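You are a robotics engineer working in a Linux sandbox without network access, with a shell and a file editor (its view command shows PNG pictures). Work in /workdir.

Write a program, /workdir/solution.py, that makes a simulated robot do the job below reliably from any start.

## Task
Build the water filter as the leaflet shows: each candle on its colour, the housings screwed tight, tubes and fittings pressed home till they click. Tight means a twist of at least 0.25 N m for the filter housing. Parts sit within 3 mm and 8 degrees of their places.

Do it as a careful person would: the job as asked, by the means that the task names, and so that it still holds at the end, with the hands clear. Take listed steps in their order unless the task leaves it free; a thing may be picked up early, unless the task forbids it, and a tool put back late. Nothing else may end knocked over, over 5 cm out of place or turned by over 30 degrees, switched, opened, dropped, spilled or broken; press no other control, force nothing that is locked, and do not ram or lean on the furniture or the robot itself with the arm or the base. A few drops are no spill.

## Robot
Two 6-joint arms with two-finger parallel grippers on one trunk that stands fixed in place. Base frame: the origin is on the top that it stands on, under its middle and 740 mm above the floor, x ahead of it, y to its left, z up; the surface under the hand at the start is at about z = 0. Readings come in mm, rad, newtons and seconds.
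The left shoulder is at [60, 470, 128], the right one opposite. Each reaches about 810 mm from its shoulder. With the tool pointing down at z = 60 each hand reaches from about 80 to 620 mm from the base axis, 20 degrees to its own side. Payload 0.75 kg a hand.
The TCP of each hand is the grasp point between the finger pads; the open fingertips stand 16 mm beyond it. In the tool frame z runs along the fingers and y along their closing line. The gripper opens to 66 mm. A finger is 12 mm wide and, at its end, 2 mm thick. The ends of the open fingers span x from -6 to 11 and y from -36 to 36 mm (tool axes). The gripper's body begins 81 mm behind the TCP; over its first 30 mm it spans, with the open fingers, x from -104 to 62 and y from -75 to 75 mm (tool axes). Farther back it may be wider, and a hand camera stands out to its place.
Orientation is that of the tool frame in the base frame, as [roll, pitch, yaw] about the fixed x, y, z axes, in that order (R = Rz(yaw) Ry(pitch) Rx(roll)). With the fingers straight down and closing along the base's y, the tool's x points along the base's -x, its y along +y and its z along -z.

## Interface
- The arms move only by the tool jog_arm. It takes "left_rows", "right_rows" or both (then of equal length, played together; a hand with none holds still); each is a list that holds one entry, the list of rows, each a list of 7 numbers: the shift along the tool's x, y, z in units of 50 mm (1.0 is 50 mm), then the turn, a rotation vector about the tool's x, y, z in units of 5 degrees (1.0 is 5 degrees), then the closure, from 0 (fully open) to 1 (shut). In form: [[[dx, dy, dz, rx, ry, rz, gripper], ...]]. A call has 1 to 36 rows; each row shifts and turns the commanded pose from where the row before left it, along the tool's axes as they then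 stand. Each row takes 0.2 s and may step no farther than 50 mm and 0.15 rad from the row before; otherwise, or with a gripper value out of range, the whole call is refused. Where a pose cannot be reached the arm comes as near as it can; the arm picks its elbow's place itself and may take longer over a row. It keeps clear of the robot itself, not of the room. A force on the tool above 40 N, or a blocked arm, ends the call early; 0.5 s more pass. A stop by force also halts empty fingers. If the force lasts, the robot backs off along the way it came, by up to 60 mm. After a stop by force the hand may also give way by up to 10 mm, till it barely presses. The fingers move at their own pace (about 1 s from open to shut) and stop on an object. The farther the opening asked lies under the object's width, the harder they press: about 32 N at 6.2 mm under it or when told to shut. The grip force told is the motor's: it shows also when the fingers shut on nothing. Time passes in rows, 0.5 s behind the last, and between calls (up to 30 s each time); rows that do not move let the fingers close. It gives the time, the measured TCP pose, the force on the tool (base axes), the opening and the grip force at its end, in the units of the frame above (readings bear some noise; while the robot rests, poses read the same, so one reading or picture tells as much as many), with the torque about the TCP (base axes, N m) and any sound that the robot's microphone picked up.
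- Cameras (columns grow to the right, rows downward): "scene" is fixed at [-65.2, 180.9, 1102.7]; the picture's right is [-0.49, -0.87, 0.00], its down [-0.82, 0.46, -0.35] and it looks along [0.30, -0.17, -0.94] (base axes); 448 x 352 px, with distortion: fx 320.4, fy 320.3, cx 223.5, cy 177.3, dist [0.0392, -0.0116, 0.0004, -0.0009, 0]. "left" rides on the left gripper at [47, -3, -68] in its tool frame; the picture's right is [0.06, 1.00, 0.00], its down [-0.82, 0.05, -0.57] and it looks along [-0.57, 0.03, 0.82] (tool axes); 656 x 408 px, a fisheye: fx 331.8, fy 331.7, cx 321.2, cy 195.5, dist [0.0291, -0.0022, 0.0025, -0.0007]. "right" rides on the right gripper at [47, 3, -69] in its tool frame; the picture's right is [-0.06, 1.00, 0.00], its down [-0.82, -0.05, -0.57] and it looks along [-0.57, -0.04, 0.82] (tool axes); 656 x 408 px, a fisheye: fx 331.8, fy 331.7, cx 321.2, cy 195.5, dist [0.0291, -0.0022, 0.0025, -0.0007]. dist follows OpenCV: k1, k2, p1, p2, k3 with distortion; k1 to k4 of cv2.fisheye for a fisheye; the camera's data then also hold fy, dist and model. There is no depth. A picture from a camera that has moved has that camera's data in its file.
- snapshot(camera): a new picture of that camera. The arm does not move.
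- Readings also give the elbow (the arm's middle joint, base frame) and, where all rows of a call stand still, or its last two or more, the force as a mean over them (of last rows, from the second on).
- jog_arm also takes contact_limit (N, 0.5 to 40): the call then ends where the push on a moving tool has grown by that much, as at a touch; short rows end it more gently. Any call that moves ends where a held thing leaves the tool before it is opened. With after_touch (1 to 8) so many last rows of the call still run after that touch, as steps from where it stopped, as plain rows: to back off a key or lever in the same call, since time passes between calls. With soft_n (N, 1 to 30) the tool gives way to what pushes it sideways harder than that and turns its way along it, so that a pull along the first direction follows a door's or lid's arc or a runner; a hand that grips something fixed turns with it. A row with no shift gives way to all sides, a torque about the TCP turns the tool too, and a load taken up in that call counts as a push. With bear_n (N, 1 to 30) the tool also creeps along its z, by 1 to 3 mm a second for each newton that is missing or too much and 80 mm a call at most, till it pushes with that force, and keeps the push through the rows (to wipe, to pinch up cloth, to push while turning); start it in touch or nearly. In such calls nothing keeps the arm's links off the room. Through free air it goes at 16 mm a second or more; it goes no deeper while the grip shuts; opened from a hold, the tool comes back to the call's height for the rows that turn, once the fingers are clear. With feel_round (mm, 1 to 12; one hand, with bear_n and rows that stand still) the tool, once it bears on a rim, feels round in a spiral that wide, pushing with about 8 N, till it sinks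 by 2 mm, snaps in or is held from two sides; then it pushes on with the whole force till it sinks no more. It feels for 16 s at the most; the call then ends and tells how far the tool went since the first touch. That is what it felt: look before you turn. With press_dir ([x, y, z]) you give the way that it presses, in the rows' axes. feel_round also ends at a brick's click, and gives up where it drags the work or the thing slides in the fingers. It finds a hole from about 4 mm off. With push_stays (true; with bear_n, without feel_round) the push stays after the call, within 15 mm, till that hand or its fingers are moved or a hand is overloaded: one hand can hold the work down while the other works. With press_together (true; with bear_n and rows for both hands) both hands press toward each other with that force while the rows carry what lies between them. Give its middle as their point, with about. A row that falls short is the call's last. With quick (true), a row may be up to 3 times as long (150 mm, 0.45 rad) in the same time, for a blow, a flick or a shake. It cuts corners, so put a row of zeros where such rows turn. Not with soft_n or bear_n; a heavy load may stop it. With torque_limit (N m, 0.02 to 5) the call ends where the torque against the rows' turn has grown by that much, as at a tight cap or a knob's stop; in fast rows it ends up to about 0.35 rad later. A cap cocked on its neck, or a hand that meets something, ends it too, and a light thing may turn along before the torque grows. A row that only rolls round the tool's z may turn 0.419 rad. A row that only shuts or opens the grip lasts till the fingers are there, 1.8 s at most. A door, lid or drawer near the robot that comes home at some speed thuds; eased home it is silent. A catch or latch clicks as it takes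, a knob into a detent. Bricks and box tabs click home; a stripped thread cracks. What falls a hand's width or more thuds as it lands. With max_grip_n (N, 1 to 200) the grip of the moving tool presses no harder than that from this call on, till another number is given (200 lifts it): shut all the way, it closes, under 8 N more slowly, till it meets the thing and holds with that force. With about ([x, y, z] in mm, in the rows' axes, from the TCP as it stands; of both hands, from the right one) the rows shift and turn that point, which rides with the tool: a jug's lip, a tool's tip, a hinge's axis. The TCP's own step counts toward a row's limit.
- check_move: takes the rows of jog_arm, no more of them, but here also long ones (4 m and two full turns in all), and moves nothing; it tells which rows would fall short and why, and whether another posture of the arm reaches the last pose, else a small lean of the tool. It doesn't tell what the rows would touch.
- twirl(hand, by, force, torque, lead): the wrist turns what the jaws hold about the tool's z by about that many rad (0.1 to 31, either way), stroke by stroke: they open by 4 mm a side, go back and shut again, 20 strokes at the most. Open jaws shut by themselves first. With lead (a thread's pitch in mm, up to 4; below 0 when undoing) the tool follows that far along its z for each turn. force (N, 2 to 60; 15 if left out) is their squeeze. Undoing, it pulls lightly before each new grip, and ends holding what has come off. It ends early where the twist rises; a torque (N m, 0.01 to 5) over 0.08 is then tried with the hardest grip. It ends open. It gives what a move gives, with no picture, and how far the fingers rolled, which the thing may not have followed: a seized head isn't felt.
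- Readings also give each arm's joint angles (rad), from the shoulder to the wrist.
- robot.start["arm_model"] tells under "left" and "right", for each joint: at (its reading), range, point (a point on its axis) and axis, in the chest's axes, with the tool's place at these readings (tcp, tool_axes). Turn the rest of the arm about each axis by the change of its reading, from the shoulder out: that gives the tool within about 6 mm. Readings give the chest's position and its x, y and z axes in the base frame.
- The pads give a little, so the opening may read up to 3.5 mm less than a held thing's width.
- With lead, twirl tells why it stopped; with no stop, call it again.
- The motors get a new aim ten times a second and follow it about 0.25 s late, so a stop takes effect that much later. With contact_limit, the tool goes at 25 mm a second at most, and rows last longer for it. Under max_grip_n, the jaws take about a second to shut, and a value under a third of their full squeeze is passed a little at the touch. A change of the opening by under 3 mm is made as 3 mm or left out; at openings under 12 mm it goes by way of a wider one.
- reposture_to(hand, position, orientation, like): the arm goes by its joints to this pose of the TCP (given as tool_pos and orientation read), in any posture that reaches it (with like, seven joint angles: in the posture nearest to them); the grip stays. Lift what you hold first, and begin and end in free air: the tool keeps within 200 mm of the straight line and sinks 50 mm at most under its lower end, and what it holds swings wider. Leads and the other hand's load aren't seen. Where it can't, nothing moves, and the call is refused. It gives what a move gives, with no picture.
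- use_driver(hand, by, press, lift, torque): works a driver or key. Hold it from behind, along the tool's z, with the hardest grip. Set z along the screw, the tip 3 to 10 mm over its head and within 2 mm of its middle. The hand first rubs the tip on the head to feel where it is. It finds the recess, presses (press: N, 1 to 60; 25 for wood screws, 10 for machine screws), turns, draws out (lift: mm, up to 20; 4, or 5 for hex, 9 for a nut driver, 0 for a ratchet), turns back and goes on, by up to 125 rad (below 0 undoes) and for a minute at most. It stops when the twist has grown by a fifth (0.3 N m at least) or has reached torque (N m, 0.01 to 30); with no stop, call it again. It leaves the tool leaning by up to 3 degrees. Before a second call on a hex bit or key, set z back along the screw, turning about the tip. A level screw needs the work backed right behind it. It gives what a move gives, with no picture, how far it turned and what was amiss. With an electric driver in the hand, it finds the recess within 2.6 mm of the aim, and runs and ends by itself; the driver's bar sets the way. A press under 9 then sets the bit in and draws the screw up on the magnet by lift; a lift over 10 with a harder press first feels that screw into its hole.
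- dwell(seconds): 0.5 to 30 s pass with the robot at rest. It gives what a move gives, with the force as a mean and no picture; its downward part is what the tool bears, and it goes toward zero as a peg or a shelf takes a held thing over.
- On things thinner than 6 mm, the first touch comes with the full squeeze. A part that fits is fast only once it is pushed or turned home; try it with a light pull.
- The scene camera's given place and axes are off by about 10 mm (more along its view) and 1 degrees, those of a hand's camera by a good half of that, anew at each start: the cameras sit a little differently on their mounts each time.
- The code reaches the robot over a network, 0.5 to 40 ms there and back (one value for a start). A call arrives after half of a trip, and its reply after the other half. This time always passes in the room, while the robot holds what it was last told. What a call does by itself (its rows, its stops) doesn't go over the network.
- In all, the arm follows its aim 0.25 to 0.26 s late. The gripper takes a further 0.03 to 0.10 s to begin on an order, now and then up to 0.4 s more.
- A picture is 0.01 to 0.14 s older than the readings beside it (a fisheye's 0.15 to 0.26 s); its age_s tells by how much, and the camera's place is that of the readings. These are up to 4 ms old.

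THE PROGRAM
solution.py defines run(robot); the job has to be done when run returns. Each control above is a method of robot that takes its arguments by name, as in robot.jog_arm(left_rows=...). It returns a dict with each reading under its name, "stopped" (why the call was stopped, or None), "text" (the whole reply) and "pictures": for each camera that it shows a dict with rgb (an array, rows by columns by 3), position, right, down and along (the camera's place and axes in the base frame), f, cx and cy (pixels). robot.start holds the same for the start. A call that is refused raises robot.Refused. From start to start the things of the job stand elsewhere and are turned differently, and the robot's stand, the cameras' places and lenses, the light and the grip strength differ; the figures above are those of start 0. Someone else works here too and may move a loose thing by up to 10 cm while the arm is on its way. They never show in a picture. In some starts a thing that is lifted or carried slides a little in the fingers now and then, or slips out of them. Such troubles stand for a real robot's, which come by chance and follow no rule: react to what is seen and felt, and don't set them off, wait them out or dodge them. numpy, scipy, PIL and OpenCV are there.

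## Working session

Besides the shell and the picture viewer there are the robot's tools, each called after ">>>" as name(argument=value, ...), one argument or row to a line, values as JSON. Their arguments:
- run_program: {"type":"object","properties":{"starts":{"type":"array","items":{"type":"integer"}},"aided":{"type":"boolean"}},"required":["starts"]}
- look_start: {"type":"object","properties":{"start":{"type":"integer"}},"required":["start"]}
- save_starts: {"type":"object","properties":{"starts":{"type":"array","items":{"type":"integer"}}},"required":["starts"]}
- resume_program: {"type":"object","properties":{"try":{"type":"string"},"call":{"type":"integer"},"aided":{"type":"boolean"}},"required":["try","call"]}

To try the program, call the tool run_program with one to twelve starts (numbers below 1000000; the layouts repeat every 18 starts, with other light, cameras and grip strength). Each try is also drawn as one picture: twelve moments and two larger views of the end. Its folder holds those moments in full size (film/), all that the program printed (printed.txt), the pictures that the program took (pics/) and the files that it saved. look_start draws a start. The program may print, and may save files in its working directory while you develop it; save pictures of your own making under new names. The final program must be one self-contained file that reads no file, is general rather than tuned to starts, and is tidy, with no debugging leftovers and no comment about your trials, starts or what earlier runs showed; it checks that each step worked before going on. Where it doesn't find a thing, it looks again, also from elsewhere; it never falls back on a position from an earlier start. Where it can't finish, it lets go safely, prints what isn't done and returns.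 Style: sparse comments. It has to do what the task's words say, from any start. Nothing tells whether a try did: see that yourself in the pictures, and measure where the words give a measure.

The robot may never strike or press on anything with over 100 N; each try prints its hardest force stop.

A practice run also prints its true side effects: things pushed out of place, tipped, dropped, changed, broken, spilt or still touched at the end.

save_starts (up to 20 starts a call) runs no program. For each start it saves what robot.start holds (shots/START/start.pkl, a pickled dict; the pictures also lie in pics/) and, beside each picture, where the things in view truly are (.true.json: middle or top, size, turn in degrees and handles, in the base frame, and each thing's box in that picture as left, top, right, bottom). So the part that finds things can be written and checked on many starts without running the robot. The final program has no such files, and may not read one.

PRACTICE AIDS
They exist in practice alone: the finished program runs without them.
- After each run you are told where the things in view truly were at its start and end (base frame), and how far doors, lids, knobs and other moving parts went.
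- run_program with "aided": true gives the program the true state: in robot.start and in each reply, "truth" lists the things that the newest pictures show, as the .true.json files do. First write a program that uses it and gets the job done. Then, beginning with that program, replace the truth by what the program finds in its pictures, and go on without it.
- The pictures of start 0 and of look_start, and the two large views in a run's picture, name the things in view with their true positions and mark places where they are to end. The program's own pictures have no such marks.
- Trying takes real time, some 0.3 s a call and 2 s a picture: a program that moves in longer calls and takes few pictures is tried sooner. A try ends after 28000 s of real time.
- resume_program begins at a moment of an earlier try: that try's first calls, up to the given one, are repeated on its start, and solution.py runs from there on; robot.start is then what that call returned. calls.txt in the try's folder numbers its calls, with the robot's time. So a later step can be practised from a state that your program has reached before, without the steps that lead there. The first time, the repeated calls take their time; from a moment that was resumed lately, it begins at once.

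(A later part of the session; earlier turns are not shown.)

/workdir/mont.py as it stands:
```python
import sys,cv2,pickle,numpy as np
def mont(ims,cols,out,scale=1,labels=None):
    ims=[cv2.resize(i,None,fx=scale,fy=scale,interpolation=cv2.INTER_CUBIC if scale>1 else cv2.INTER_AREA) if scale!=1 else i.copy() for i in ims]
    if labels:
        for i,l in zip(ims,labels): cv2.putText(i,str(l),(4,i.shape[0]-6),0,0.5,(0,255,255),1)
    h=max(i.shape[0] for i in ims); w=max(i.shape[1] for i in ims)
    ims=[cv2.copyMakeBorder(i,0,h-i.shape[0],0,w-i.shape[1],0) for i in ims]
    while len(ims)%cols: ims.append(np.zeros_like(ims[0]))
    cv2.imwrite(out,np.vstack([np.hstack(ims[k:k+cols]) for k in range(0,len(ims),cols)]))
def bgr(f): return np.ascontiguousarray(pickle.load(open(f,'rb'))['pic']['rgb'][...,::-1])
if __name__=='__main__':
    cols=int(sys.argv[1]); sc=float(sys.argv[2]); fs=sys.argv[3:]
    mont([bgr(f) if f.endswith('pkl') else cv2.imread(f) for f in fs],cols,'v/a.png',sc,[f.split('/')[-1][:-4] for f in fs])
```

```bash
cd /workdir && cat src/e_room.py
```

```text
# ---------------------------------------------------------------- the work place

def posts_at(T, posts):
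    posts = np.array(posts, float)
    feet, tops = apply(T, posts[:, [0, 1, 3]]), apply(T, posts[:, [0, 1, 4]])
    return np.c_[(feet + tops)[:, :2] / 2, posts[:, 2], np.sort([feet[:, 2], tops[:, 2]], 0).T]


class Part:
    def __init__(self, name):
        self.name, self.sort, self.kind = name, name.split()[-1], KINDS[name]
        self.T = self.hold = self.width = self.source = self.place = None
        self.moved = self.lost = self.fallen = self.fitted = self.done = False
        self.slide, self.model, self.tried, self.relays = np.eye(4), None, [], 0

    def posts(self, T=None):
        return posts_at(self.T if T is None else T, self.kind.posts)

    def points(self):
        return np.concatenate([circle([x, y, z], r, 8 if r > 10 else 3, None).points for x, y, r, *ends in self.kind.posts for z in ends])

    def lowest(self, T):
        posts = self.posts(T)
        return (posts[:, 3] - posts[:, 2] * np.sin(np.radians(tilt_of(T)))).min()

    def lies(self, T):
        """Notes where the part has come to lie; a round one is given the frame whose y axis is level."""
        if self.sort == 'candle' and tilt_of(T) > 100:
            T = T @ shift(z=75) @ turn('y', 180)
        if self.sort not in ('tube', 'elbow') and tilt_of(T) > 8:
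            T = upright(T[:3, 3], np.degrees(np.arctan2(T[1, 2], T[0, 2]))) @ turn('y', tilt_of(T))
        self.T, self.lost, self.fallen = T, False, True
        self.model = FALLEN[self.name].model if tilt_of(T) > 20 else None


def block(xs, ys, zs):
    return np.array(np.meshgrid(*(np.linspace(a, b, int(abs(b - a) / 22) + 2) for a, b in (xs, ys, zs)))).reshape(3, -1).T


BODY = np.concatenate([block((-20, 20), (-77, 77), (-75, -105)), block((-38, 30), (-17, 17), (-87, -135)),
                       block((45, 62), (-10, 10), (-68, -97)), block((-30, 30), (-30, 30), (-160, -225))[::2],
                       apply(shift(-98, 0, -95) @ turn('y', 27), block((0, 40), (-26, 26), (0, -34)))])


def hand_points(width):
    points = []
    for z in (15, 5, -8, -22, -38, -55, -72):
        back, front = np.interp(z, (-72, -55, 15), (-20, -28, -1.2)), np.interp(z, (-72, -55, -38, 15), (20, 30, 20, 8.7))
        faces = np.interp(z, (-55, 15), (6.5, 0)), np.interp(z, (-55, -38, 15), (28, 25, 2))
        points += [(x, side * (width / 2 + y), z) for x in np.linspace(back, front, 3) for y in faces for side in (-1, 1)]
    return np.r_[points, BODY]


CELL, CLUTTER = 4, 22.
CELLS = np.stack(np.meshgrid(np.arange(-40, 720, CELL), np.arange(-720, 400, CELL), 0., indexing='ij'), -1)[:, :, 0]


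class Room:
    """What is known of the things on the table."""

    def __init__(self, arms):
        self.parts = [Part(name) for name, kind in KINDS.items() for _ in range(kind.count)]
        self.fixed = [(0, 0, 55, 0, 100), (0, 0, 28, 0, 600)] + [(*arm.points[0, :2], 60, 0, 150) for arm in arms]
        self.wall = self.leaflet = self.head = None
        self.rack_yaw = self.tray_yaw = 0.
        self.head_lost = False
        self.ground = np.full(CELLS.shape[:2], PLATE)

    def standing(self, without):
        return [part for part in self.parts if part.T is not None and part.hold is None and not part.lost and part is not without]

    def posts(self, without=None):
        return np.concatenate([self.fixed, posts_at(self.head, HEAD_POSTS), *(part.posts() for part in self.standing(without))])

    def screens(self, without=None):
        """The fitted parts, as posts that hide what lies behind them."""
        return [post + ([0, 0, -2.5, 0, -11] if part.name == 'housing' else [0, 0, 1, 0, 0])
                for part in self.parts if part.fitted and part.name != 'ring' and part is not without for post in part.posts()]

    def assembly(self, eye):
        """The edges of the head and of the housings that are tight on it."""
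        housings = [placed(bowl_model, part.place) for part in self.parts if part.done and part.name == 'housing']
        return head_model(eye) + [edge for model in housings for edge in model(eye)]

    def move_head(self, T):
        T = upright(T[:3, 3] * [1, 1, 0], yaw_of(T))
        for part in self.parts:
            if part.fitted:
                part.T = T @ inv(self.head) @ part.T
        self.head = T

    def gaps(self, points, posts):
        across = np.hypot(points[:, :1] - posts[:, 0], points[:, 1:2] - posts[:, 1]) - posts[:, 2]
        over = np.maximum(posts[:, 3] - points[:, 2:], points[:, 2:] - posts[:, 4])
        gaps = (np.hypot(across.clip(0), over.clip(0)) + np.maximum(across, over).clip(None, 0)).min(1)
        if self.wall is not None:
            gaps = np.minimum(gaps, 4 - apply(inv(self.wall), points)[:, 0])
        if self.leaflet is not None:
            x, y, z = apply(inv(self.leaflet[0] @ turn('y', 26)), points).T
            gaps = np.minimum(gaps, np.max([-x, np.abs(y) - self.leaflet[1], z - 295], 0))
        return gaps

    def on_plate(self, points):
        x, y, _ = apply(inv(self.head), points).T
        return (np.abs(x + 25.3) < 65) & (np.abs(y) < 170)

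    def map_ground(self, pictures, colour='wood'):
        """Notes where the table is bare, or shows only this colour."""
        cells, seen, bare = CELLS.reshape(-1, 3), False, False
        for picture in pictures:
            local = apply(inv(picture.camera), CELLS)
            colours, shown = picture.sample(picture.project(local)), picture.shows(local.reshape(-1, 3)).reshape(self.ground.shape)
            seen, bare = seen | shown, bare | shown & (np.maximum(tint(colours, 'wood'), tint(colours, colour)) > .3)
        bare = cv2.medianBlur(np.uint8(bare), 5) > 0
        self.ground[seen] = np.where(bare, 0, CLUTTER)[seen]
        self.ground.flat[self.on_plate(cells) | (self.gaps(cells, np.array(self.fixed)) < 0)] = PLATE

    def bare_spot(self, arms):
        """A spot of bare table with room round it, in easy reach."""
        room = CELL * cv2.distanceTransform(np.uint8(self.ground == 0), cv2.DIST_L2, 3)
        awkward = np.max([((np.linalg.norm((CELLS - arm.points[1])[..., :2], axis=2) - 350) / 25) ** 2 for arm in arms], 0)
        outside = np.abs(CELLS - np.clip(CELLS, (150, -480, 0), (450, 150, 0))).sum(2)
        return CELLS.reshape(-1, 3)[(np.minimum(room, 60) - awkward - outside / 2).argmax()]

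    def spare(self, T, hand, posts, low=False):
        """The least room that the hand has at T, less a margin that grows toward the wrist. Low poses go by the mapped ground."""
        points, ground = apply(T, hand), np.where(hand[:, 2] < -45, 35, -np.inf)
        if low:
            cells = np.clip(np.round((points - CELLS[0, 0])[:, :2] / CELL), 0, np.subtract(self.ground.shape, 1)).astype(int)
            ground = np.where(hand[:, 2] < 0, self.ground[tuple(cells.T)] - 3, -np.inf)
        return (np.minimum(self.gaps(points, posts), points[:, 2] - ground) - np.interp(hand[:, 2], (-90, 15), (8, 1.5))).min()

    def elbow_room(self, arm, q):
        return self.gaps(arm.bones(q), np.array(self.fixed[:2])).min() - 45

    def update(self, picture):
        """Takes over the places of the loose parts that a picture shows, and returns these parts."""
        picture, sightings, seen = picture.behind(self.screens()), [], []
        loose = [part for part in self.parts if not (part.fitted or part.fallen) and part.hold is None and part.kind.mark]
        for name, kind in {part.name: part.kind for part in loose}.items():
            for T in candidates(picture, kind):
                found = refine(picture, kind.model, T, spread((8, 8, 2), (.5, .5, 10)), (6, 3, 2), kind.nudges, .8)
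                whole = sum(len(edge.points) for edge in kind.model(apply(inv(found.T), picture.camera[:3, 3])))
                if found.hits > .55 * whole and apart(found.T, picture.camera) < 340:
                    sightings.append((found.hits / whole, name, found.T))
        sightings.sort(key=lambda s: -s[0])
        sightings = [s for k, s in enumerate(sightings) if all(apart(s[2], t[2]) > (44 if s[1] == t[1] == 'tube' else 24) for t in sightings[:k])]
        for limit in (30, 140, np.inf):
            for sighting in list(sightings):
                distances = {part: 150 if part.T is None else apart(part.T, sighting[2]) for part in loose
                             if part.name == sighting[1] and part not in seen}
                part = min(distances, key=distances.get, default=None)
                if part and distances[part] < min(limit, 151):
                    part.T = sighting[2]
                    seen.append(part)
                    sightings = [s for s in sightings if s is not sighting]
        rings = [part.T for part in seen if part.name == 'ring']
        if len(rings) > 1:
            self.rack_yaw = np.degrees(np.arctan2(*(rings[0] - rings[1])[1::-1, 3]))
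        for T in rings:
            T[:] = upright(T[:3, 3], self.rack_yaw)
        self.read_tray(seen)
        return seen

    def confirm(self, picture, part):
        """Whether a part that was let go of is still about where it was left."""
        model = spout_model if part.name == 'spout' else part.kind.model
        nudges = [turn('z', yaw) for yaw in (8, -8, 16, -16, 24, -24)] + around(5)
        found = refine(picture.behind(self.screens(part)), model, part.T, spread((5, 5, 2), (2, 2, 10)), (8, 5, 3, 2), nudges, .6)
        log(' confirm', picture.n, dg(inv(part.T) @ found.T), found.hits, found.tried)
        if found.hits > max(.55 * found.tried, 25):
            part.T = found.T
            return True
        return False

    def without_others(self, picture, part):
        """A picture less the parts that are known to stand in it."""
        return picture.behind(np.concatenate([self.fixed, *(other.posts() + [0, 0, 1.5, 0, 0] for other in self.standing(part))]))

    def sight_fallen(self, picture, part):
        """The likely poses of a fallen part in a picture, the best one first."""
        fallen, picture = FALLEN[part.name], self.without_others(picture, part)
        blobs = sorted((blob for blob in picture.blobs(fallen.colour, 60) if len(blob) < 15000), key=len, reverse=True)
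        levels = [(picture.on_level(blob.mean(0), 15), picture.on_level(blob.mean(0), PLATE + 12)) for blob in blobs]
        spots = [high if self.on_plate(high) else low for low, high in levels]
        spots = [spot for spot in spots if (spot[1] < 230 or part.sort in IN_TRAY) and self.gaps(spot[None], np.array(self.fixed))[0] > -10 and
                 np.linalg.norm(spot - picture.camera[:3, 3]) < 400]
        fits = [refine(picture, fallen.model, T, spread(10, 12), (8, 5, 3, 2)) for T in fallen_candidates(picture, fallen, spots[:5])]
        return sorted((found for found in fits if merit(found) > 12), key=merit, reverse=True)

    def pin_down(self, pictures, part):
        """The pose of a fallen part that agrees best with several pictures and does not lie under the table."""
        guesses, probes = [], [(0, 0, 0), (0, 0, 25), (0, 25 * (part.sort in ('tube', 'elbow')), 0)]
        for found in sorted((found for picture in pictures for found in self.sight_fallen(picture, part)), key=merit, reverse=True):
            if all(np.abs(apply(found.T, probes) - apply(T, probes)).max() > 6 for T in guesses):
                guesses.append(found.T)
        views = [(self.without_others(picture, part), picture.camera, FALLEN[part.name].model) for picture in pictures]
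        fits = [fit(views, T, spread(10, 15), (14, 8, 5, 3, 2)) for T in guesses[:30]]
        return max(fits, key=lambda found: merit(found) + 3 * min(part.lowest(found.T) + 2, 0))

    def read_tray(self, seen):
        """The gauge and the elbow tell how their tray is turned, and where in it the spout stands."""
        gauge, elbow, spout = (next(part for part in self.parts if part.name == name) for name in ('gauge', 'elbow', 'spout'))
        if gauge in seen and elbow in seen and abs(apart(gauge.T, elbow.T) - 60.4) < 6:
            self.tray_yaw = np.degrees(np.arctan2(*(elbow.T - gauge.T)[1::-1, 3])) + 53.4
        elif elbow in seen and abs(yaw_of(turn('z', -self.tray_yaw) @ elbow.T)) > 7:
            self.tray_yaw = yaw_of(elbow.T)
        if gauge in seen:
            gauge.T = upright(gauge.T[:3, 3], self.tray_yaw)
        for part, offset in ((elbow, (51, -.8)), (gauge, (87, -49.3))):
            if part in seen and not spout.moved:
                spout.T = upright(part.T[:3, 3] * [1, 1, 0], self.tray_yaw) @ shift(*offset) @ spout.kind.rest


def apart(A, B):
    return np.linalg.norm(A[:2, 3] - B[:2, 3])


def strain(room, arm, T):
    """How awkward a pose is for an arm."""
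    stretch = np.linalg.norm(T[:3, 3] - 200 * T[:3, 2] - arm.points[1])
    q = arm.joints_for(T) if stretch < 600 else None
    if q is None or room.elbow_room(arm, q) < 0:
        return np.inf
    wrist, *sides = np.linalg.norm((apply(T, [(0, 0, -200), (0, 57, -49), (0, 0, -49), (0, -57, -49)]) - arm.points[1])[:, :2], axis=1)
    excess = np.maximum([(stretch - 500) / 30, (170 - wrist) / 30, (150 - min(sides)) / 7, (.7 - abs(q[4])) / .1], 0)
    return np.sum(excess ** 2) + (q[5] / 1.2) ** 2 + q[3] ** 2


def cost(room, arm, poses, hand, posts, bound=np.inf, low=False):
    total = 0.
    for T in poses:
        spare = room.spare(T, hand, posts, low)
        total += ((max(14 - spare, 0) / 6) ** 2 + 30 * max(-spare, 0)) / len(poses)
    for T in poses:
        total += strain(room, arm, T) / len(poses) if total < bound else 0
    if total < bound and T[2, 3] < 160 and strain(room, arm, raised(arm, T, 160)) == np.inf:
        total += 50
    return total


def raised(arm, T, level):
    """T brought up to a level, and toward the shoulder or nearer to upright if it has to be."""
    T = shift(z=max(level - T[2, 3], 0)) @ T
    inward = unit((arm.points[1] - T[:3, 3] + 200 * T[:3, 2]) * [1, 1, 0])
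    for _ in range(20):
        if np.linalg.norm(T[:3, 3] - 200 * T[:3, 2] - arm.points[1]) > 599.9:
            T = pose(p=5 * inward) @ T
    leaning = (pose(rot(share * np.cross(T[:3, 2], -UP)) @ T[:3, :3], T[:3, 3]) for share in (0, .2, .4))
    return next((U for U in leaning if arm.joints_for(U) is not None), T)


def straight(arm, first, last):
    """Joint goals that carry the tool along a straight line; None if it cannot go there."""
    A, B = arm.true_pose(first), arm.true_pose(last)
    steps = int(np.abs(last - first).max() / .12 + apart(A, B) / 50) + 2
    way = [arm.joints_for(pose(arm.true_pose(q)[:3, :3], p)) for q, p in zip(np.linspace(first, last, steps), np.linspace(A[:3, 3], B[:3, 3], steps))]
    return None if any(q is None for q in way) or np.abs(np.diff(way, axis=0)).max() > .4 else way


def crossings(arm, start, goal):
    """Ways from above one pose to above another: the direct ones from low to high, then those round by the middle of the table."""
    for detour, level in [*product([None], range(60, 361, 30)), *product((60, 120), (180, 240, 300))]:
        corners = [raised(arm, start, level), raised(arm, goal, level)]
        if detour:
            corners[1:1] = [raised(arm, pose(p=detour * unit(([330, -200, 0] - T[:3, 3]) * [2, 1, 0])) @ T, level) for T in corners]
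        if apart(corners[0], start) > 12:
            corners[:0] = [raised(arm, start, height) for height in np.linspace(start[2, 3], level, 4)[1:-1]]
        corners = [arm.joints_for(T) for T in corners]
        if any(q is None for q in corners):
            continue
        legs = list(zip(corners, corners[1:]))
        yield [q for a, b in legs for q in np.linspace(a, b, int(np.abs((b - a) * [2.5, 2, 2, 1, 1, 1]).max() / .12) + 2)]
        lines = [straight(arm, a, b) for a, b in legs]
        if all(lines):
            yield sum(lines, [])


def travel(room, arm, goal, part=None):
    """Goes up, over and down to a pose, on the first way that is clear for the hand and what it holds."""
    posts, hand, start = room.posts(part), hand_points(max(arm.width, OPEN * (1 - arm.closure))), arm.tool
    load = apply(part.hold, part.points()) if part else hand[:12]
    last, best = arm.joints_for(goal), (-12, None)
    floor = 45 if all(other.fitted for other in room.parts if other.name == 'housing') else 100
    ends = [min(room.spare(T, hand, posts), 0) for T in (start, goal)]

    def spare(T):
        away = min(apart(T, start), apart(T, goal), 40)
        wanted = min(10, *(end + .1 * np.linalg.norm(T[:3, 3] - E[:3, 3]) * (away > 5) for end, E in zip(ends, (start, goal))))
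        below = min(room.gaps(apply(T, load), posts).min(), apply(T, load)[:, 2].min() - floor) - .4 * away if away > 5 else np.inf
        return min(room.spare(T, hand, posts) - wanted, below)

    for over in crossings(arm, start, goal) if last is not None else ():
        poses, least = [arm.true_pose(q) for q in over], np.inf
        for T in poses + [*np.linspace(start, poses[0], 5)[1:-1], *np.linspace(goal, poses[-1], 5)[1:-1]]:
            least = min(least, spare(T)) if least > best[0] else least
        if least > best[0] + 1:
            least = min(least, *(room.elbow_room(arm, q) for q in over))
        if least > best[0] + 1:
            best = least, [*over[:-1:2], over[-1], last]
        if best[0] > -1:
            break
    way = best[1]
    if way is None:
        raise Trouble('there is no clear way for the %s arm' % arm.side)
    if best[0] < -1: log(' tight way', best[0])  #dev
    if arm.drive([q for q, before in zip(way, [arm.q] + way) if np.abs(q - before).max() > 1e-4] or way[-1:], 45., wait=1):
        raise Trouble('the %s arm met something on its way' % arm.side)


def vantage(room, arm, spot, height=275, best_lean=0, unlike=()):
    """A good pose from which to look down on a spot, well apart from where some pictures were taken."""
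    hand, posts, best = hand_points(OPEN), room.posts(), (np.inf, None)
    for lean in (0, 15, 30, -15):
        for yaw in range(-180, 180, 20):
            T = hand_at([*spot[:2], 0], yaw, lean)
            sight = T[:3, :3] @ [-.33, 0, 1]
            T[:3, 3] += sight * height / sight[2] - T[:3, :3] @ arm.mount[:3, 3]
            score = ((lean - best_lean) / 15) ** 2 + sum((max(200 - apart(T @ arm.mount, p.camera), 0) / 50) ** 2 for p in unlike)
            score += cost(room, arm, [T], hand, posts, best[0] - score)
            if score < best[0]:
                best = score, T
    return best[1] if best[0] < 60 else None
```

```bash
cd /workdir && cat src/c_arm.py; cat exp.py exp_drop.py dev.py build.py
```

```text
# ---------------------------------------------------------------- the arms

JOINTS = [0, 1, 3, 4, 5, 6]
DOWN = pose(np.diag([-1., 1., -1.]))
OPEN = 66.
PLAY = np.array([4.5, 7.5, 7.3, 2.4, .8, 3.6]) / 1000
STIFFNESS = np.array([320., 320., 320., 55., 55., 55.]) * 1000


def hand_at(p, yaw=0., lean=0., bank=0.):
    """Fingers down; lean swings them ahead about their closing line, bank swings them sideways."""
    return upright(p, yaw) @ turn('x', bank) @ turn('y', -lean) @ DOWN


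class Arm:
    def __init__(self, robot, side):
        self.robot, self.side = robot, side
        start = robot.start
        model = start['arm_model'][side]
        self.axes = unit(np.array(model['axis'], float)[JOINTS])
        self.points = np.array(model['point'], float)[JOINTS] + start['chest position']
        self.zero = np.array(model['at'])[JOINTS]
        self.limits = np.array(model['range'])[JOINTS]
        self.home = pose(Rotation.from_matrix(np.array(model['tool_axes']).T).as_matrix(),
                         np.add(model['tcp'], start['chest position']))
        self.offsets, self.base, self.slack = np.zeros(6), np.zeros(3), np.zeros(6)
        self.heard, self.cast = '', None
        self.read(start)
        self.closure = 1 - min(self.width / OPEN, 1.)
        shot = start['pictures'][side]
        axes = Rotation.from_matrix(np.array([shot['right'], shot['down'], shot['along']]).T).as_matrix()
        self.mount = inv(self.tool) @ pose(axes, shot['position'])

    def links(self, q):
        T, axes, points = np.eye(4), [], []
        for axis, point, angle in zip(self.axes, self.points, q - self.zero):
            axes.append(T[:3, :3] @ axis)
            points.append(apply(T, point))
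            R = rot(axis * angle)
            T = T @ pose(R, point - R @ point)
        return T @ self.home, np.array(axes), np.array(points)

    def chain(self, q):
        T, axes, points = self.links(q)
        return T, np.c_[np.cross(axes, T[:3, 3] - points), axes].T

    def bones(self, q):
        """The crook of the upper arm, and points along the forearm."""
        _, axes, points = self.links(q)
        crook = points[1] + .98 * rot(-.2 * axes[1]) @ (points[2] - points[1])
        return np.r_[[crook], np.linspace(points[2], points[4], 5)]

    def solve(self, T, q):
        for _ in range(40):
            now, J = self.chain(q)
            miss = np.r_[T[:3, 3] - now[:3, 3], 200 * rotvec(T[:3, :3] @ now[:3, :3].T)]
            if np.abs(miss).max() < .005:
                return q
            J[3:] *= 200
            step = np.linalg.solve(J.T @ J + 4 * np.eye(6), J.T @ miss)
            q = q + step * min(1., .5 / np.abs(step).max())
        return None

    def true_pose(self, q):
        return pose(p=self.base) @ self.chain(q + self.offsets)[0]

    def joints_for(self, T):
        """Joint readings that put the fingers at T, elbow up and wrist unflipped; None if there are none."""
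        T = pose(p=-self.base) @ T
        wrist = T[:3, 3] - 200 * T[:3, 2] - self.points[1]
        heading = np.arctan2(wrist[1], wrist[0])
        sign = self.axes[0, 2]
        twist = (heading - np.arctan2(-T[0, 1], T[1, 1]) + np.pi) % (2 * np.pi) - np.pi
        q = self.solve(T, np.array([sign * heading, 0, 1.6, 0, 1.4, sign * twist]))
        if q is None:
            return None
        q = q - self.offsets
        inside = (q > self.limits[:, 0] + .04).all() and (q < self.limits[:, 1] - .04).all()
        return q if inside else None

    def read(self, reply):
        self.reply = reply
        told = pose(Rotation.from_euler('xyz', reply[self.side + '_orientation']).as_matrix(), reply[self.side + '_tool_pos'])
        coarse = np.array(reply[self.side + '_joint angles'])[JOINTS]
        q = self.solve(told, coarse)
        self.q = coarse if q is None or np.abs(q - coarse).max() > .01 else q
        self.width = reply[self.side + '_gripper_width']
        self.force, self.torque = np.array(reply[self.side + '_force']), np.array(reply[self.side + '_torque'])
        self.heard += reply.get('heard') or ''

    @property
    def tool(self):
        return self.true_pose(self.q)

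    def jog(self, rows, **options):
        for k in range(0, len(rows), 36):
            self.read(self.robot.jog_arm(**{self.side + '_rows': [rows[k:k + 36]]}, **options))
            if self.reply['stopped']:
                break
        return self.reply

    def still(self, n):
        return [[0., 0., 0., 0., 0., 0., self.closure]] * n

    def rows(self, A, B, stride):
        way, spin = B[:3, 3] - A[:3, 3], rotvec(A[:3, :3].T @ B[:3, :3])
        n = max(1, int(np.ceil(max(np.linalg.norm(way) / stride, np.linalg.norm(spin) / .14))))
        return [[*map(float, (A[:3, :3] @ rot(spin * k / n)).T @ way / n / 50), *map(float, np.degrees(spin) / n / 5), self.closure]
                for k in range(n)]

    def drive(self, goals, stride, wait=0, **options):
        """Runs through joint goals in straight lines, taking up the play that friction leaves in each joint."""
        before, aim = self.q, self.chain(self.q + self.slack)[0]
        q, slack, rows = self.q, self.slack, []
        for goal in goals:
            (A, _), (B, J) = self.chain(q), self.chain(goal)
            ending = np.linalg.lstsq(J, np.r_[B[:3, 3] - A[:3, 3], rotvec(B[:3, :3] @ A[:3, :3].T)], rcond=None)[0]
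            moves = np.abs(ending) > 4e-4
            slack = np.where(moves, np.sign(ending) * np.maximum(PLAY, np.sign(ending) * slack), slack)
            target = self.chain(goal + slack)[0]
            rows += self.rows(aim, target, stride)
            q, aim = goal, target
        self.jog(rows + self.still(wait), **options)
        ran = np.abs(self.q - before) > .002
        left = np.clip(q + slack - self.q, -1.6 * PLAY, 1.6 * PLAY)
        self.slack = np.where(ran & moves, np.sign(ending) * PLAY, left)
        if self.reply['stopped']:
            self.slack = np.zeros(6)
        return self.reply['stopped']

    def move(self, *path, stride=40., wait=0, **options):
        goals = [self.joints_for(T) for T in path]
        if any(goal is None for goal in goals):
            raise Trouble('a pose is out of reach')
        return self.drive(goals, stride, wait, **options)

    def reach(self, *path, **options):
        if self.move(*path, **options):
            raise Trouble('the %s arm was stopped' % self.side)

    def back_off(self, distance):
        """Draws back along the fingers, as far as the arm can."""
        way = (self.tool @ shift(z=-share * distance) for share in (1, .8, .6, .4, .2))
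        self.move(next((T for T in way if self.joints_for(T) is not None), self.tool), stride=10)

    def push(self, rows, **options):
        self.jog(self.still(rows), **options)
        self.slack = np.zeros(6)

    def bear(self, force, point):
        """Winds the soft joints up so that a point of the tool pushes with this force alone."""
        T, J = self.chain(self.q)
        wanted = np.r_[force + self.force, np.cross(T[:3, :3] @ point, force) + 1000 * self.torque]
        self.jog(self.rows(T, self.chain(self.q + J.T @ wanted / STIFFNESS)[0], 3.))
        self.slack = np.zeros(6)

    def may_go(self, T):
        """Whether the robot lets the hand come down to T, which it may refuse beside its own plinth."""
        inward = (self.points[1] - T[:3, 3]) * [1, 1, 0]
        if np.linalg.norm(inward) > 230:
            return True
        T = pose(p=3 * unit(inward) - 2 * UP) @ T
        goals = [self.joints_for(goal) for goal in (shift(z=200 - T[2, 3]) @ T, T @ shift(z=-50), T)]
        if any(q is None for q in goals):
            return False
        poses = [self.chain(q)[0] for q in (*np.linspace(self.q, goals[0], 4), *goals[1:])]
        rows = [[*map(float, to_vec(inv(a) @ b) / spread(50, 5)), .4] for a, b in zip(poses, poses[1:])]
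        return 'fall short' not in self.robot.check_move(**{self.side + '_rows': [rows]})['text']

    def settle(self, T, tip=(0, 0, 15), within=.5, height=1., tries=8):
        """Brings a point of the tool to where pose T puts it; small errors are left to the finer wrist joints."""
        tip = np.asarray(tip, float)
        for k in range(tries):
            now = self.tool
            miss = np.r_[apply(T, tip) - apply(now, tip), rotvec(T[:3, :3] @ now[:3, :3].T)]
            if np.hypot(*miss[:2]) < within and abs(miss[2]) < height and np.linalg.norm(miss[3:]) < .02:
                return True
            J = self.chain(self.q + self.offsets)[1]
            J[:3] += np.cross(J[3:].T, now[:3, :3] @ tip).T
            weight = np.array([1, 1, .6 * within / height, 30, 30, 30])
            J, miss = J * weight[:, None], miss * weight
            best = None
            for used in ([3, 4], [3, 4, 5], [0, 3, 4, 5], [1, 3, 4, 5], [2, 3, 4, 5], [1, 2, 3, 4, 5], [0, 1, 2, 3, 4, 5]):
                step = np.zeros(6)
                step[used] = np.linalg.lstsq(J[:, used], miss, rcond=None)[0]
                cost = np.sum((J @ step - miss) ** 2) + np.sum((J[:, used] * .0008) ** 2)
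                if best is None or cost < best[0]:
                    best = cost, step
            if self.drive([self.q + (.7 if k > 1 else 1) * best[1]], 10.):
                return False
        return False

    def grip(self, width, **options):
        self.closure = float(np.clip(1 - width / OPEN, 0, 1))
        self.jog(self.still(2), **options)
        return self.width

    def look(self, masked=True):
        self.jog(self.still(1))
        reply = self.robot.snapshot(camera=self.side)
        self.heard += reply.get('heard') or ''
        picture = Picture(reply['pictures'][self.side], self.tool, self.mount, self.width, self.cast)
        picture.q = self.q
        if masked:
            picture.mask_fingers()
        return picture
def run(robot):
    J=begin(robot); t0=time.time()
    def guard(f,*a):
        try: f(*a)
        except Exception as e:
            log('FAILED',f.__name__,a[:1],e if isinstance(e,Trouble) else traceback.format_exc())
            try:
                arm=J.busy; J.recover(arm); J.put_back(arm)
            except Exception:
                log(traceback.format_exc())
                if J.loads[arm]: J.let_go(arm)
            return True
    ps=J.persist
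    def persist(step,f,n=5):
        n0=J.robot.n
        def limited():
            if J.robot.n>n0+260: raise RuntimeError('too long')
            return step()
        try: ps(limited,f,n)
        except RuntimeError: raise Trouble(f)
    J.persist=persist
    n=sum(p.done for p in J.room.parts)
    for k,(name,place) in enumerate(STEPS):
        if k<n or J.robot.n>2300: continue
        guard(J.clear_way,name,place)
        if guard(J.install,name,place):
            p=max((p for p in J.room.parts if p.name==name and not p.done),key=lambda p:len(p.tried)+p.lost); p.done=True
            if name=='housing' and not p.fitted: J.room.parts.remove(p)
        checkpoint(J)
    guard(J.finish); log('END',J.robot.n,J.robot.t); pickle.dump(CALLS,open('calls.pkl','wb'))
import random
_travel=travel; DROPPED=set(); SHARE=.5
def travel(room,arm,goal,part=None):
    if part is None or part in DROPPED or sys._getframe(1).f_code.co_name not in('hook','enter','cover'): return _travel(room,arm,goal,part)
    DROPPED.add(part)
    if part.name not in FALLEN or random.random()>CHANCE.get(part.sort,0): return _travel(room,arm,goal,part)
    jog=arm.jog
    def cut(rows,**o):
        k=random.randint(1,max(len(rows)-2,1)); return jog(rows[:k]+[r[:6]+[max(0.,1-(part.width+14)/66)] for r in rows[k:k+3]]+[[0.]*6+[max(0.,1-(part.width+14)/66)]]*2,**o)
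    arm.jog=cut
    try: _travel(room,arm,goal,part)
    except Trouble: pass
    finally: del arm.jog
    arm.slack=np.zeros(6); log(' FORCED DROP',arm.robot.n,(arm.tool@part.hold)[:3,3]); arm.grip(0)
    raise Trouble('dropped')
CHANCE=dict(ring=.3,candle=.4,bung=.4,housing=.4,tube=.5,gauge=.7,elbow=.7,knob=.8)


CALLS=[]
import sys, pickle, traceback, time
np.set_printoptions(precision=2, suppress=True, linewidth=200)
_log = open('log.txt', 'w')
def log(*a, **k):
    print(*a, file=_log, **k); _log.flush()
def dg(T):
    x = to_vec(T); return np.r_[x[:3], np.degrees(x[3:])]
class Spy:
    def __init__(s, robot, n=0):
        s._r = robot; s.n = n; s.start = robot.start; s.Refused = robot.Refused; s.truth = None; s.t = 0
    def __getattr__(s, name):
        f = getattr(s._r, name)
        def call(**kw):
            r = f(**kw); s.n += 1; s.truth = r.get('truth') or s.truth; s.t = r.get('t', s.t)
            if name=='jog_arm': CALLS.append((s.n,sys._getframe(2).f_code.co_name,sys._getframe(3).f_code.co_name,kw,{k:v for k,v in r.items() if k=='t' or k=='stopped' or k.startswith(list(kw)[0][:4])}))
            extra = [l for l in r['text'].split('\n') if not l.startswith(('left', 'right', 'chest', 't:', 'taken', 'stops so far', 'stopped in', 'hardest press'))]
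            if extra or r.get('stopped'): log('   #%d t=%.0f' % (s.n, s.t), name, (r.get('stopped') or '').split('; the comm')[0], extra)
            return r
        return call
_look = Arm.look
PICS = []
def _dlook(self, *a, **k):
    p = _look(self, *a, **k)
    n = self.robot.n
    pickle.dump(dict(data=p.data, tool=p.tool, mount=p.mount, width=p.width, q=p.q, side=self.side, truth=self.robot.truth), open('p%04d.pkl' % n, 'wb'))
    p.n = n
    return p
Arm.look = _dlook
STATE = None
def save_state(J):
    arms = {a.side: {k: getattr(a, k) for k in ('offsets', 'base', 'slack', 'mount', 'closure', 'axes', 'points', 'zero', 'limits', 'home', 'side', 'cast')} for a in (J.right, J.left)}
    room = {k: v for k, v in vars(J.room).items() if k != 'parts'}
    parts = [{k: v for k, v in vars(p).items() if k not in ('kind', 'model')} for p in J.room.parts]
    pickle.dump((J.robot.n, arms, room, parts), open('s%04d.pkl' % J.robot.n, 'wb')); log('STATE', J.robot.n); pickle.dump(CALLS,open('calls.pkl','wb'))
def checkpoint(J):
    J.right.jog(J.right.still(1)); save_state(J)
def begin(robot):
    if STATE is None:
        J = Job(Spy(robot)); J.prepare(); checkpoint(J); return J
    import base64
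    n, arms, room, parts = pickle.loads(base64.b64decode(STATE)); robot = Spy(robot, n)
    init = Arm.__init__
    def restore(a, robot, side):
        a.robot = robot; a.heard = ''; vars(a).update(arms[side]); a.read(robot.start)
    Arm.__init__ = restore; J = Job(robot); Arm.__init__ = init
    vars(J.room).update(room)
    for p, d in zip(J.room.parts, parts): vars(p).update(d); p.kind = KINDS[p.name]
    J.loads[J.right] = next((p for p in J.room.parts if p.hold is not None), None); J.busy = J.left if J.left.tool[1, 3] < 350 else J.right
    return J
TN={'cream candle':'sediment','black candle':'carbon','green candle':'mineral'}
def nt(J,name,T):
    name=getattr(name,'name',name); name=TN.get(name,name)
    ts=[t for t in J.robot.truth or [] if name in t['name']]
    if ts:
        t=min(ts,key=lambda t:np.linalg.norm(np.array(t['centre'][:2])-T[:2,3])); return 'TRUE %s z%s tilt %s yaw %s'%(t['centre'][:2],t['foot_top_z'],t['tilt'],t['yaw'])
    return ''
import sys,glob,base64
s=''.join(open(f).read() for f in sorted(glob.glob('/workdir/src/*.py')))
clean=''.join(l for l in s.splitlines(True) if not l.strip().startswith('log(') and not l.rstrip().endswith('#dev'))
open('/workdir/sol.py','w').write(s+'\ndef log(*a): pass\ndef nt(*a): pass\ndef dg(*a): pass\n')
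if len(sys.argv)==1: s=clean
if len(sys.argv)>1:
    s+=open('/workdir/dev.py').read()
    for f in sys.argv[1:]:
        s+=open(f).read() if f.endswith('.py') else 'STATE = %r\n'%base64.b64encode(open(f,'rb').read())
open('/workdir/solution.py','w').write(s)
```

```bash
cd /workdir && cat sec.py sh.py crop.py off.py; python3 sec.py '.' 30 55@205
```

```text
import sys,re,glob
rx=sys.argv[1]; lim=int(sys.argv[2])
for a in sys.argv[3:]:
    s,n=a.split('@'); d=sorted(glob.glob('runs/*_start'+s))[-1]
    for sec in open(d+'/log.txt').read().split('===== ')[1:]:
        if re.search(r'\d+',sec)[0]==n:
            L=[l for l in sec.split('\n')[1:] if re.search(rx,l)][:lim]
            def sh(l):
                l=re.sub(r'-?\d+\.\d*(e-?\d+)?',lambda m:'%d'%round(float(m[0])) if abs(float(m[0]))>=3 else ('%.1f'%float(m[0])).replace('0.','.'),l)
                l=re.sub(r' +',' ',l).replace('[ ','[').replace(' ]',']').replace(',','').replace('TROUBLE','!!').replace('jog_arm stopped in ','').replace('the ','')
                return l.strip()[:95]
            print('##',a,sec.split()[0]+':',' | '.join(map(sh,L)))
from idx import *
import sys
def pic(a):
    s,n=a.split('/'); return PP((sorted(glob.glob('runs/*_start'+s))[-1][5:],int(n)))
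if __name__=='__main__': mont([show(pic(a)) for a in sys.argv[2:]],int(sys.argv[1]),'v/a.png')
from idx import *
import sys
ims=[]
for a in sys.argv[2:]:
    s,n=a.split('/'); p=PP((s if '_' in s else '027_start'+s,int(n))); im=show(p)[0:260,178:478]; im=cv2.resize(im,None,fx=1.1,fy=1.1,interpolation=cv2.INTER_CUBIC); cv2.putText(im,a,(3,14),0,.5,(0,255,255),1); ims.append(im)
mont(ims,int(sys.argv[1]),'v/a.png')
from sol import *
import pickle,glob
from mont import mont
np.set_printoptions(precision=2, suppress=True, linewidth=200)
def load(f): return pickle.load(open(f,'rb'))
def dg(T):
    x = to_vec(T); return np.r_[x[:3], np.degrees(x[3:])]
_C={}
def cast(run,side):
    if (run,side) not in _C:
        ds=[d for d in map(load,sorted(glob.glob(f'/workdir/runs/{run}/p00[0-5]*.pkl'))) if d['side']==side][1:6]
        _C[run,side]=np.median([Picture(d['data'],0,0,0).cast for d in ds],0) if ds else None
    return _C[run,side]
def P(run,n):
    d=load(glob.glob(f'/workdir/runs/{run}*/p{n:04d}.pkl')[0]); p=Picture(d['data'],d['tool'],d['mount'],d['width'],cast(run,d['side'])); p.q=d['q']; p.truth=d['truth']; p.side=d['side']; p.n=n; p.mask_fingers(); return p
def show(p,items=(),scale=1,crop=None,reach=2):
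    im=cv2.resize(np.ascontiguousarray(p.data['rgb'][...,::-1]),None,fx=scale,fy=scale,interpolation=cv2.INTER_CUBIC)
    def dots(uv,col):
        for q in (np.asarray(uv).reshape(-1,2)+.5)*scale-.5:
            if 0<=q[0]<im.shape[1]-1 and 0<=q[1]<im.shape[0]-1: im[int(q[1]):int(q[1])+2,int(q[0]):int(q[0])+2]=col
    for T,model in items:
        Tc=inv(p.camera)@T
        if not callable(model): dots(p.project(apply(Tc,model)),(255,0,255)); continue
        for e in model(inv(Tc)[:3,3]):
            dots(p.project(apply(Tc,e.points)),(0,0,255)); dots(p.trace(Tc,e,reach)[1],(0,255,0))
    if crop is not None:
        c,h=crop; c=np.asarray(c,float)
        if len(c)==3: c=p.project(apply(inv(p.camera),c))
        im=cv2.getRectSubPix(im,(int(2*h*scale),int(2*h*scale)),tuple(float(round(v*scale))+.5 for v in c))
    cv2.putText(im,str(p.n),(3,14),0,.5,(0,255,255),1)
    return im
def rect(p,T,ax,ay,rx,ry,s=2,step=20):
    X,Y=np.meshgrid(np.arange(rx[0],rx[1],1/s),np.arange(ry[0],ry[1],1/s))
    Q=X[...,None]*np.array(ax,float)+Y[...,None]*np.array(ay,float)
    uv=p.project(apply(inv(p.camera)@T,Q)).astype(np.float32)
    im=cv2.remap(np.ascontiguousarray(p.data['rgb'][...,::-1]),uv,None,cv2.INTER_CUBIC)
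    ov=im.copy()
    for x in np.arange(np.ceil(rx[0]/step)*step,rx[1],step):
        u=int((x-rx[0])*s); cv2.line(ov,(u,0),(u,9999),(0,255,0),1); cv2.putText(im,'%d'%x,(u+1,10),0,.33,(0,0,255),1)
    for y in np.arange(np.ceil(ry[0]/step)*step,ry[1],step):
        v=int((y-ry[0])*s); cv2.line(ov,(0,v),(9999,v),(0,255,0),1); cv2.putText(im,'%d'%y,(1,v-1),0,.33,(0,0,255),1)
    return cv2.addWeighted(im,.8,ov,.2,0)
def job(f):
    n,arms,room,parts=load(glob.glob(f)[0]); J=Job.__new__(Job)
    for side in arms:
        a=Arm.__new__(Arm); vars(a).update(arms[side]); a.q=a.zero; a.width=66; setattr(J,side,a)
    J.room=Room([J.right,J.left]); vars(J.room).update(room)
    for p,d in zip(J.room.parts,parts): vars(p).update(d); p.name=p.name.replace('lost ',''); p.kind=KINDS[p.name]
    J.loads={J.right:None,J.left:None}; J.busy=None; J.robot=type('R',(),dict(n=0,t=0))
    return J
if __name__=='__main__':
    import sys
    mont([show(P(sys.argv[1],int(n))) for n in sys.argv[3:]],int(sys.argv[2]),'/workdir/v/a.png')
def J_at(run,n):
    fs=[f for f in sorted(glob.glob(f'/workdir/runs/{run}/s[0-9]*.pkl')) if int(f[-8:-4])<=n]; return job(fs[-1])
## 55@205 ring: plan right 1 lean 0 from [.0 .0 -1.0] to [.0 .0 -1.0] 4 | track 211 [1.7 -1.2 -.1 -.0 -.0 -.0] 28 98 | !! 211 ring is not where it was | plan right 1 lean 0 from [.0 .0 -1.0] to [.0 .0 -1.0] 4 | track 220 [3 -2.1 -.1 -.1 -.0 .0] 24 96 | !! 220 ring is not where it was | plan right 1 lean 0 from [.0 .0 -1.0] to [.0 .0 -1.0] 4 | track 229 [2.3 1.0 -.1 -.0 -.0 .0] 22 96 | !! 229 ring is not where it was | plan right 1 lean 0 from [.0 .0 -1.0] to [.0 .0 -1.0] 4 | track 238 [5 -4 -.2 -.1 -.0 -.0] 29 97 | !! 238 ring is not where it was | plan right 1 lean 0 from [.0 .0 -1.0] to [.0 .0 -1.0] 4 | track 247 [3 -1.9 -.1 -.0 .0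 -.0] 24 90 | !! 247 ring is not where it was | plan right 2 lean 0 from [.0 .0 -1.0] to [.0 .0 -1.0] 4 | track 256 [3 2.2 -.1 -.0 -.0 -.0] 23 98 | !! 256 ring is not where it was | plan right 2 lean 0 from [.0 .0 -1.0] to [.0 .0 -1.0] 4 | track 265 [2.1 -1.6 -.1 -.0 .0 -.0] 26 94 | !! 265 ring is not where it was | plan right 2 lean 0 from [.0 .0 -1.0] to [.0 .0 -1.0] 4 | track 274 [4 2.2 -.1 -.0 -.0 -.0] 17 98 | !! 274 ring is not where it was | plan right 2 lean 0 from [.0 .0 -1.0] to [.0 .0 -1.0] 4 | track 283 [2.4 1.4 -.1 .0 -.0 -.0] 22 98 | !! 283 ring is not where it was | plan right 3 lean 0 from [.0 .0 -1.0] to [.0 .0 -1.0] 4 | track 292 [2.1 .8 -.1 .0 -.0 .0] 22 96 | !! 292 ring is not where it was
```

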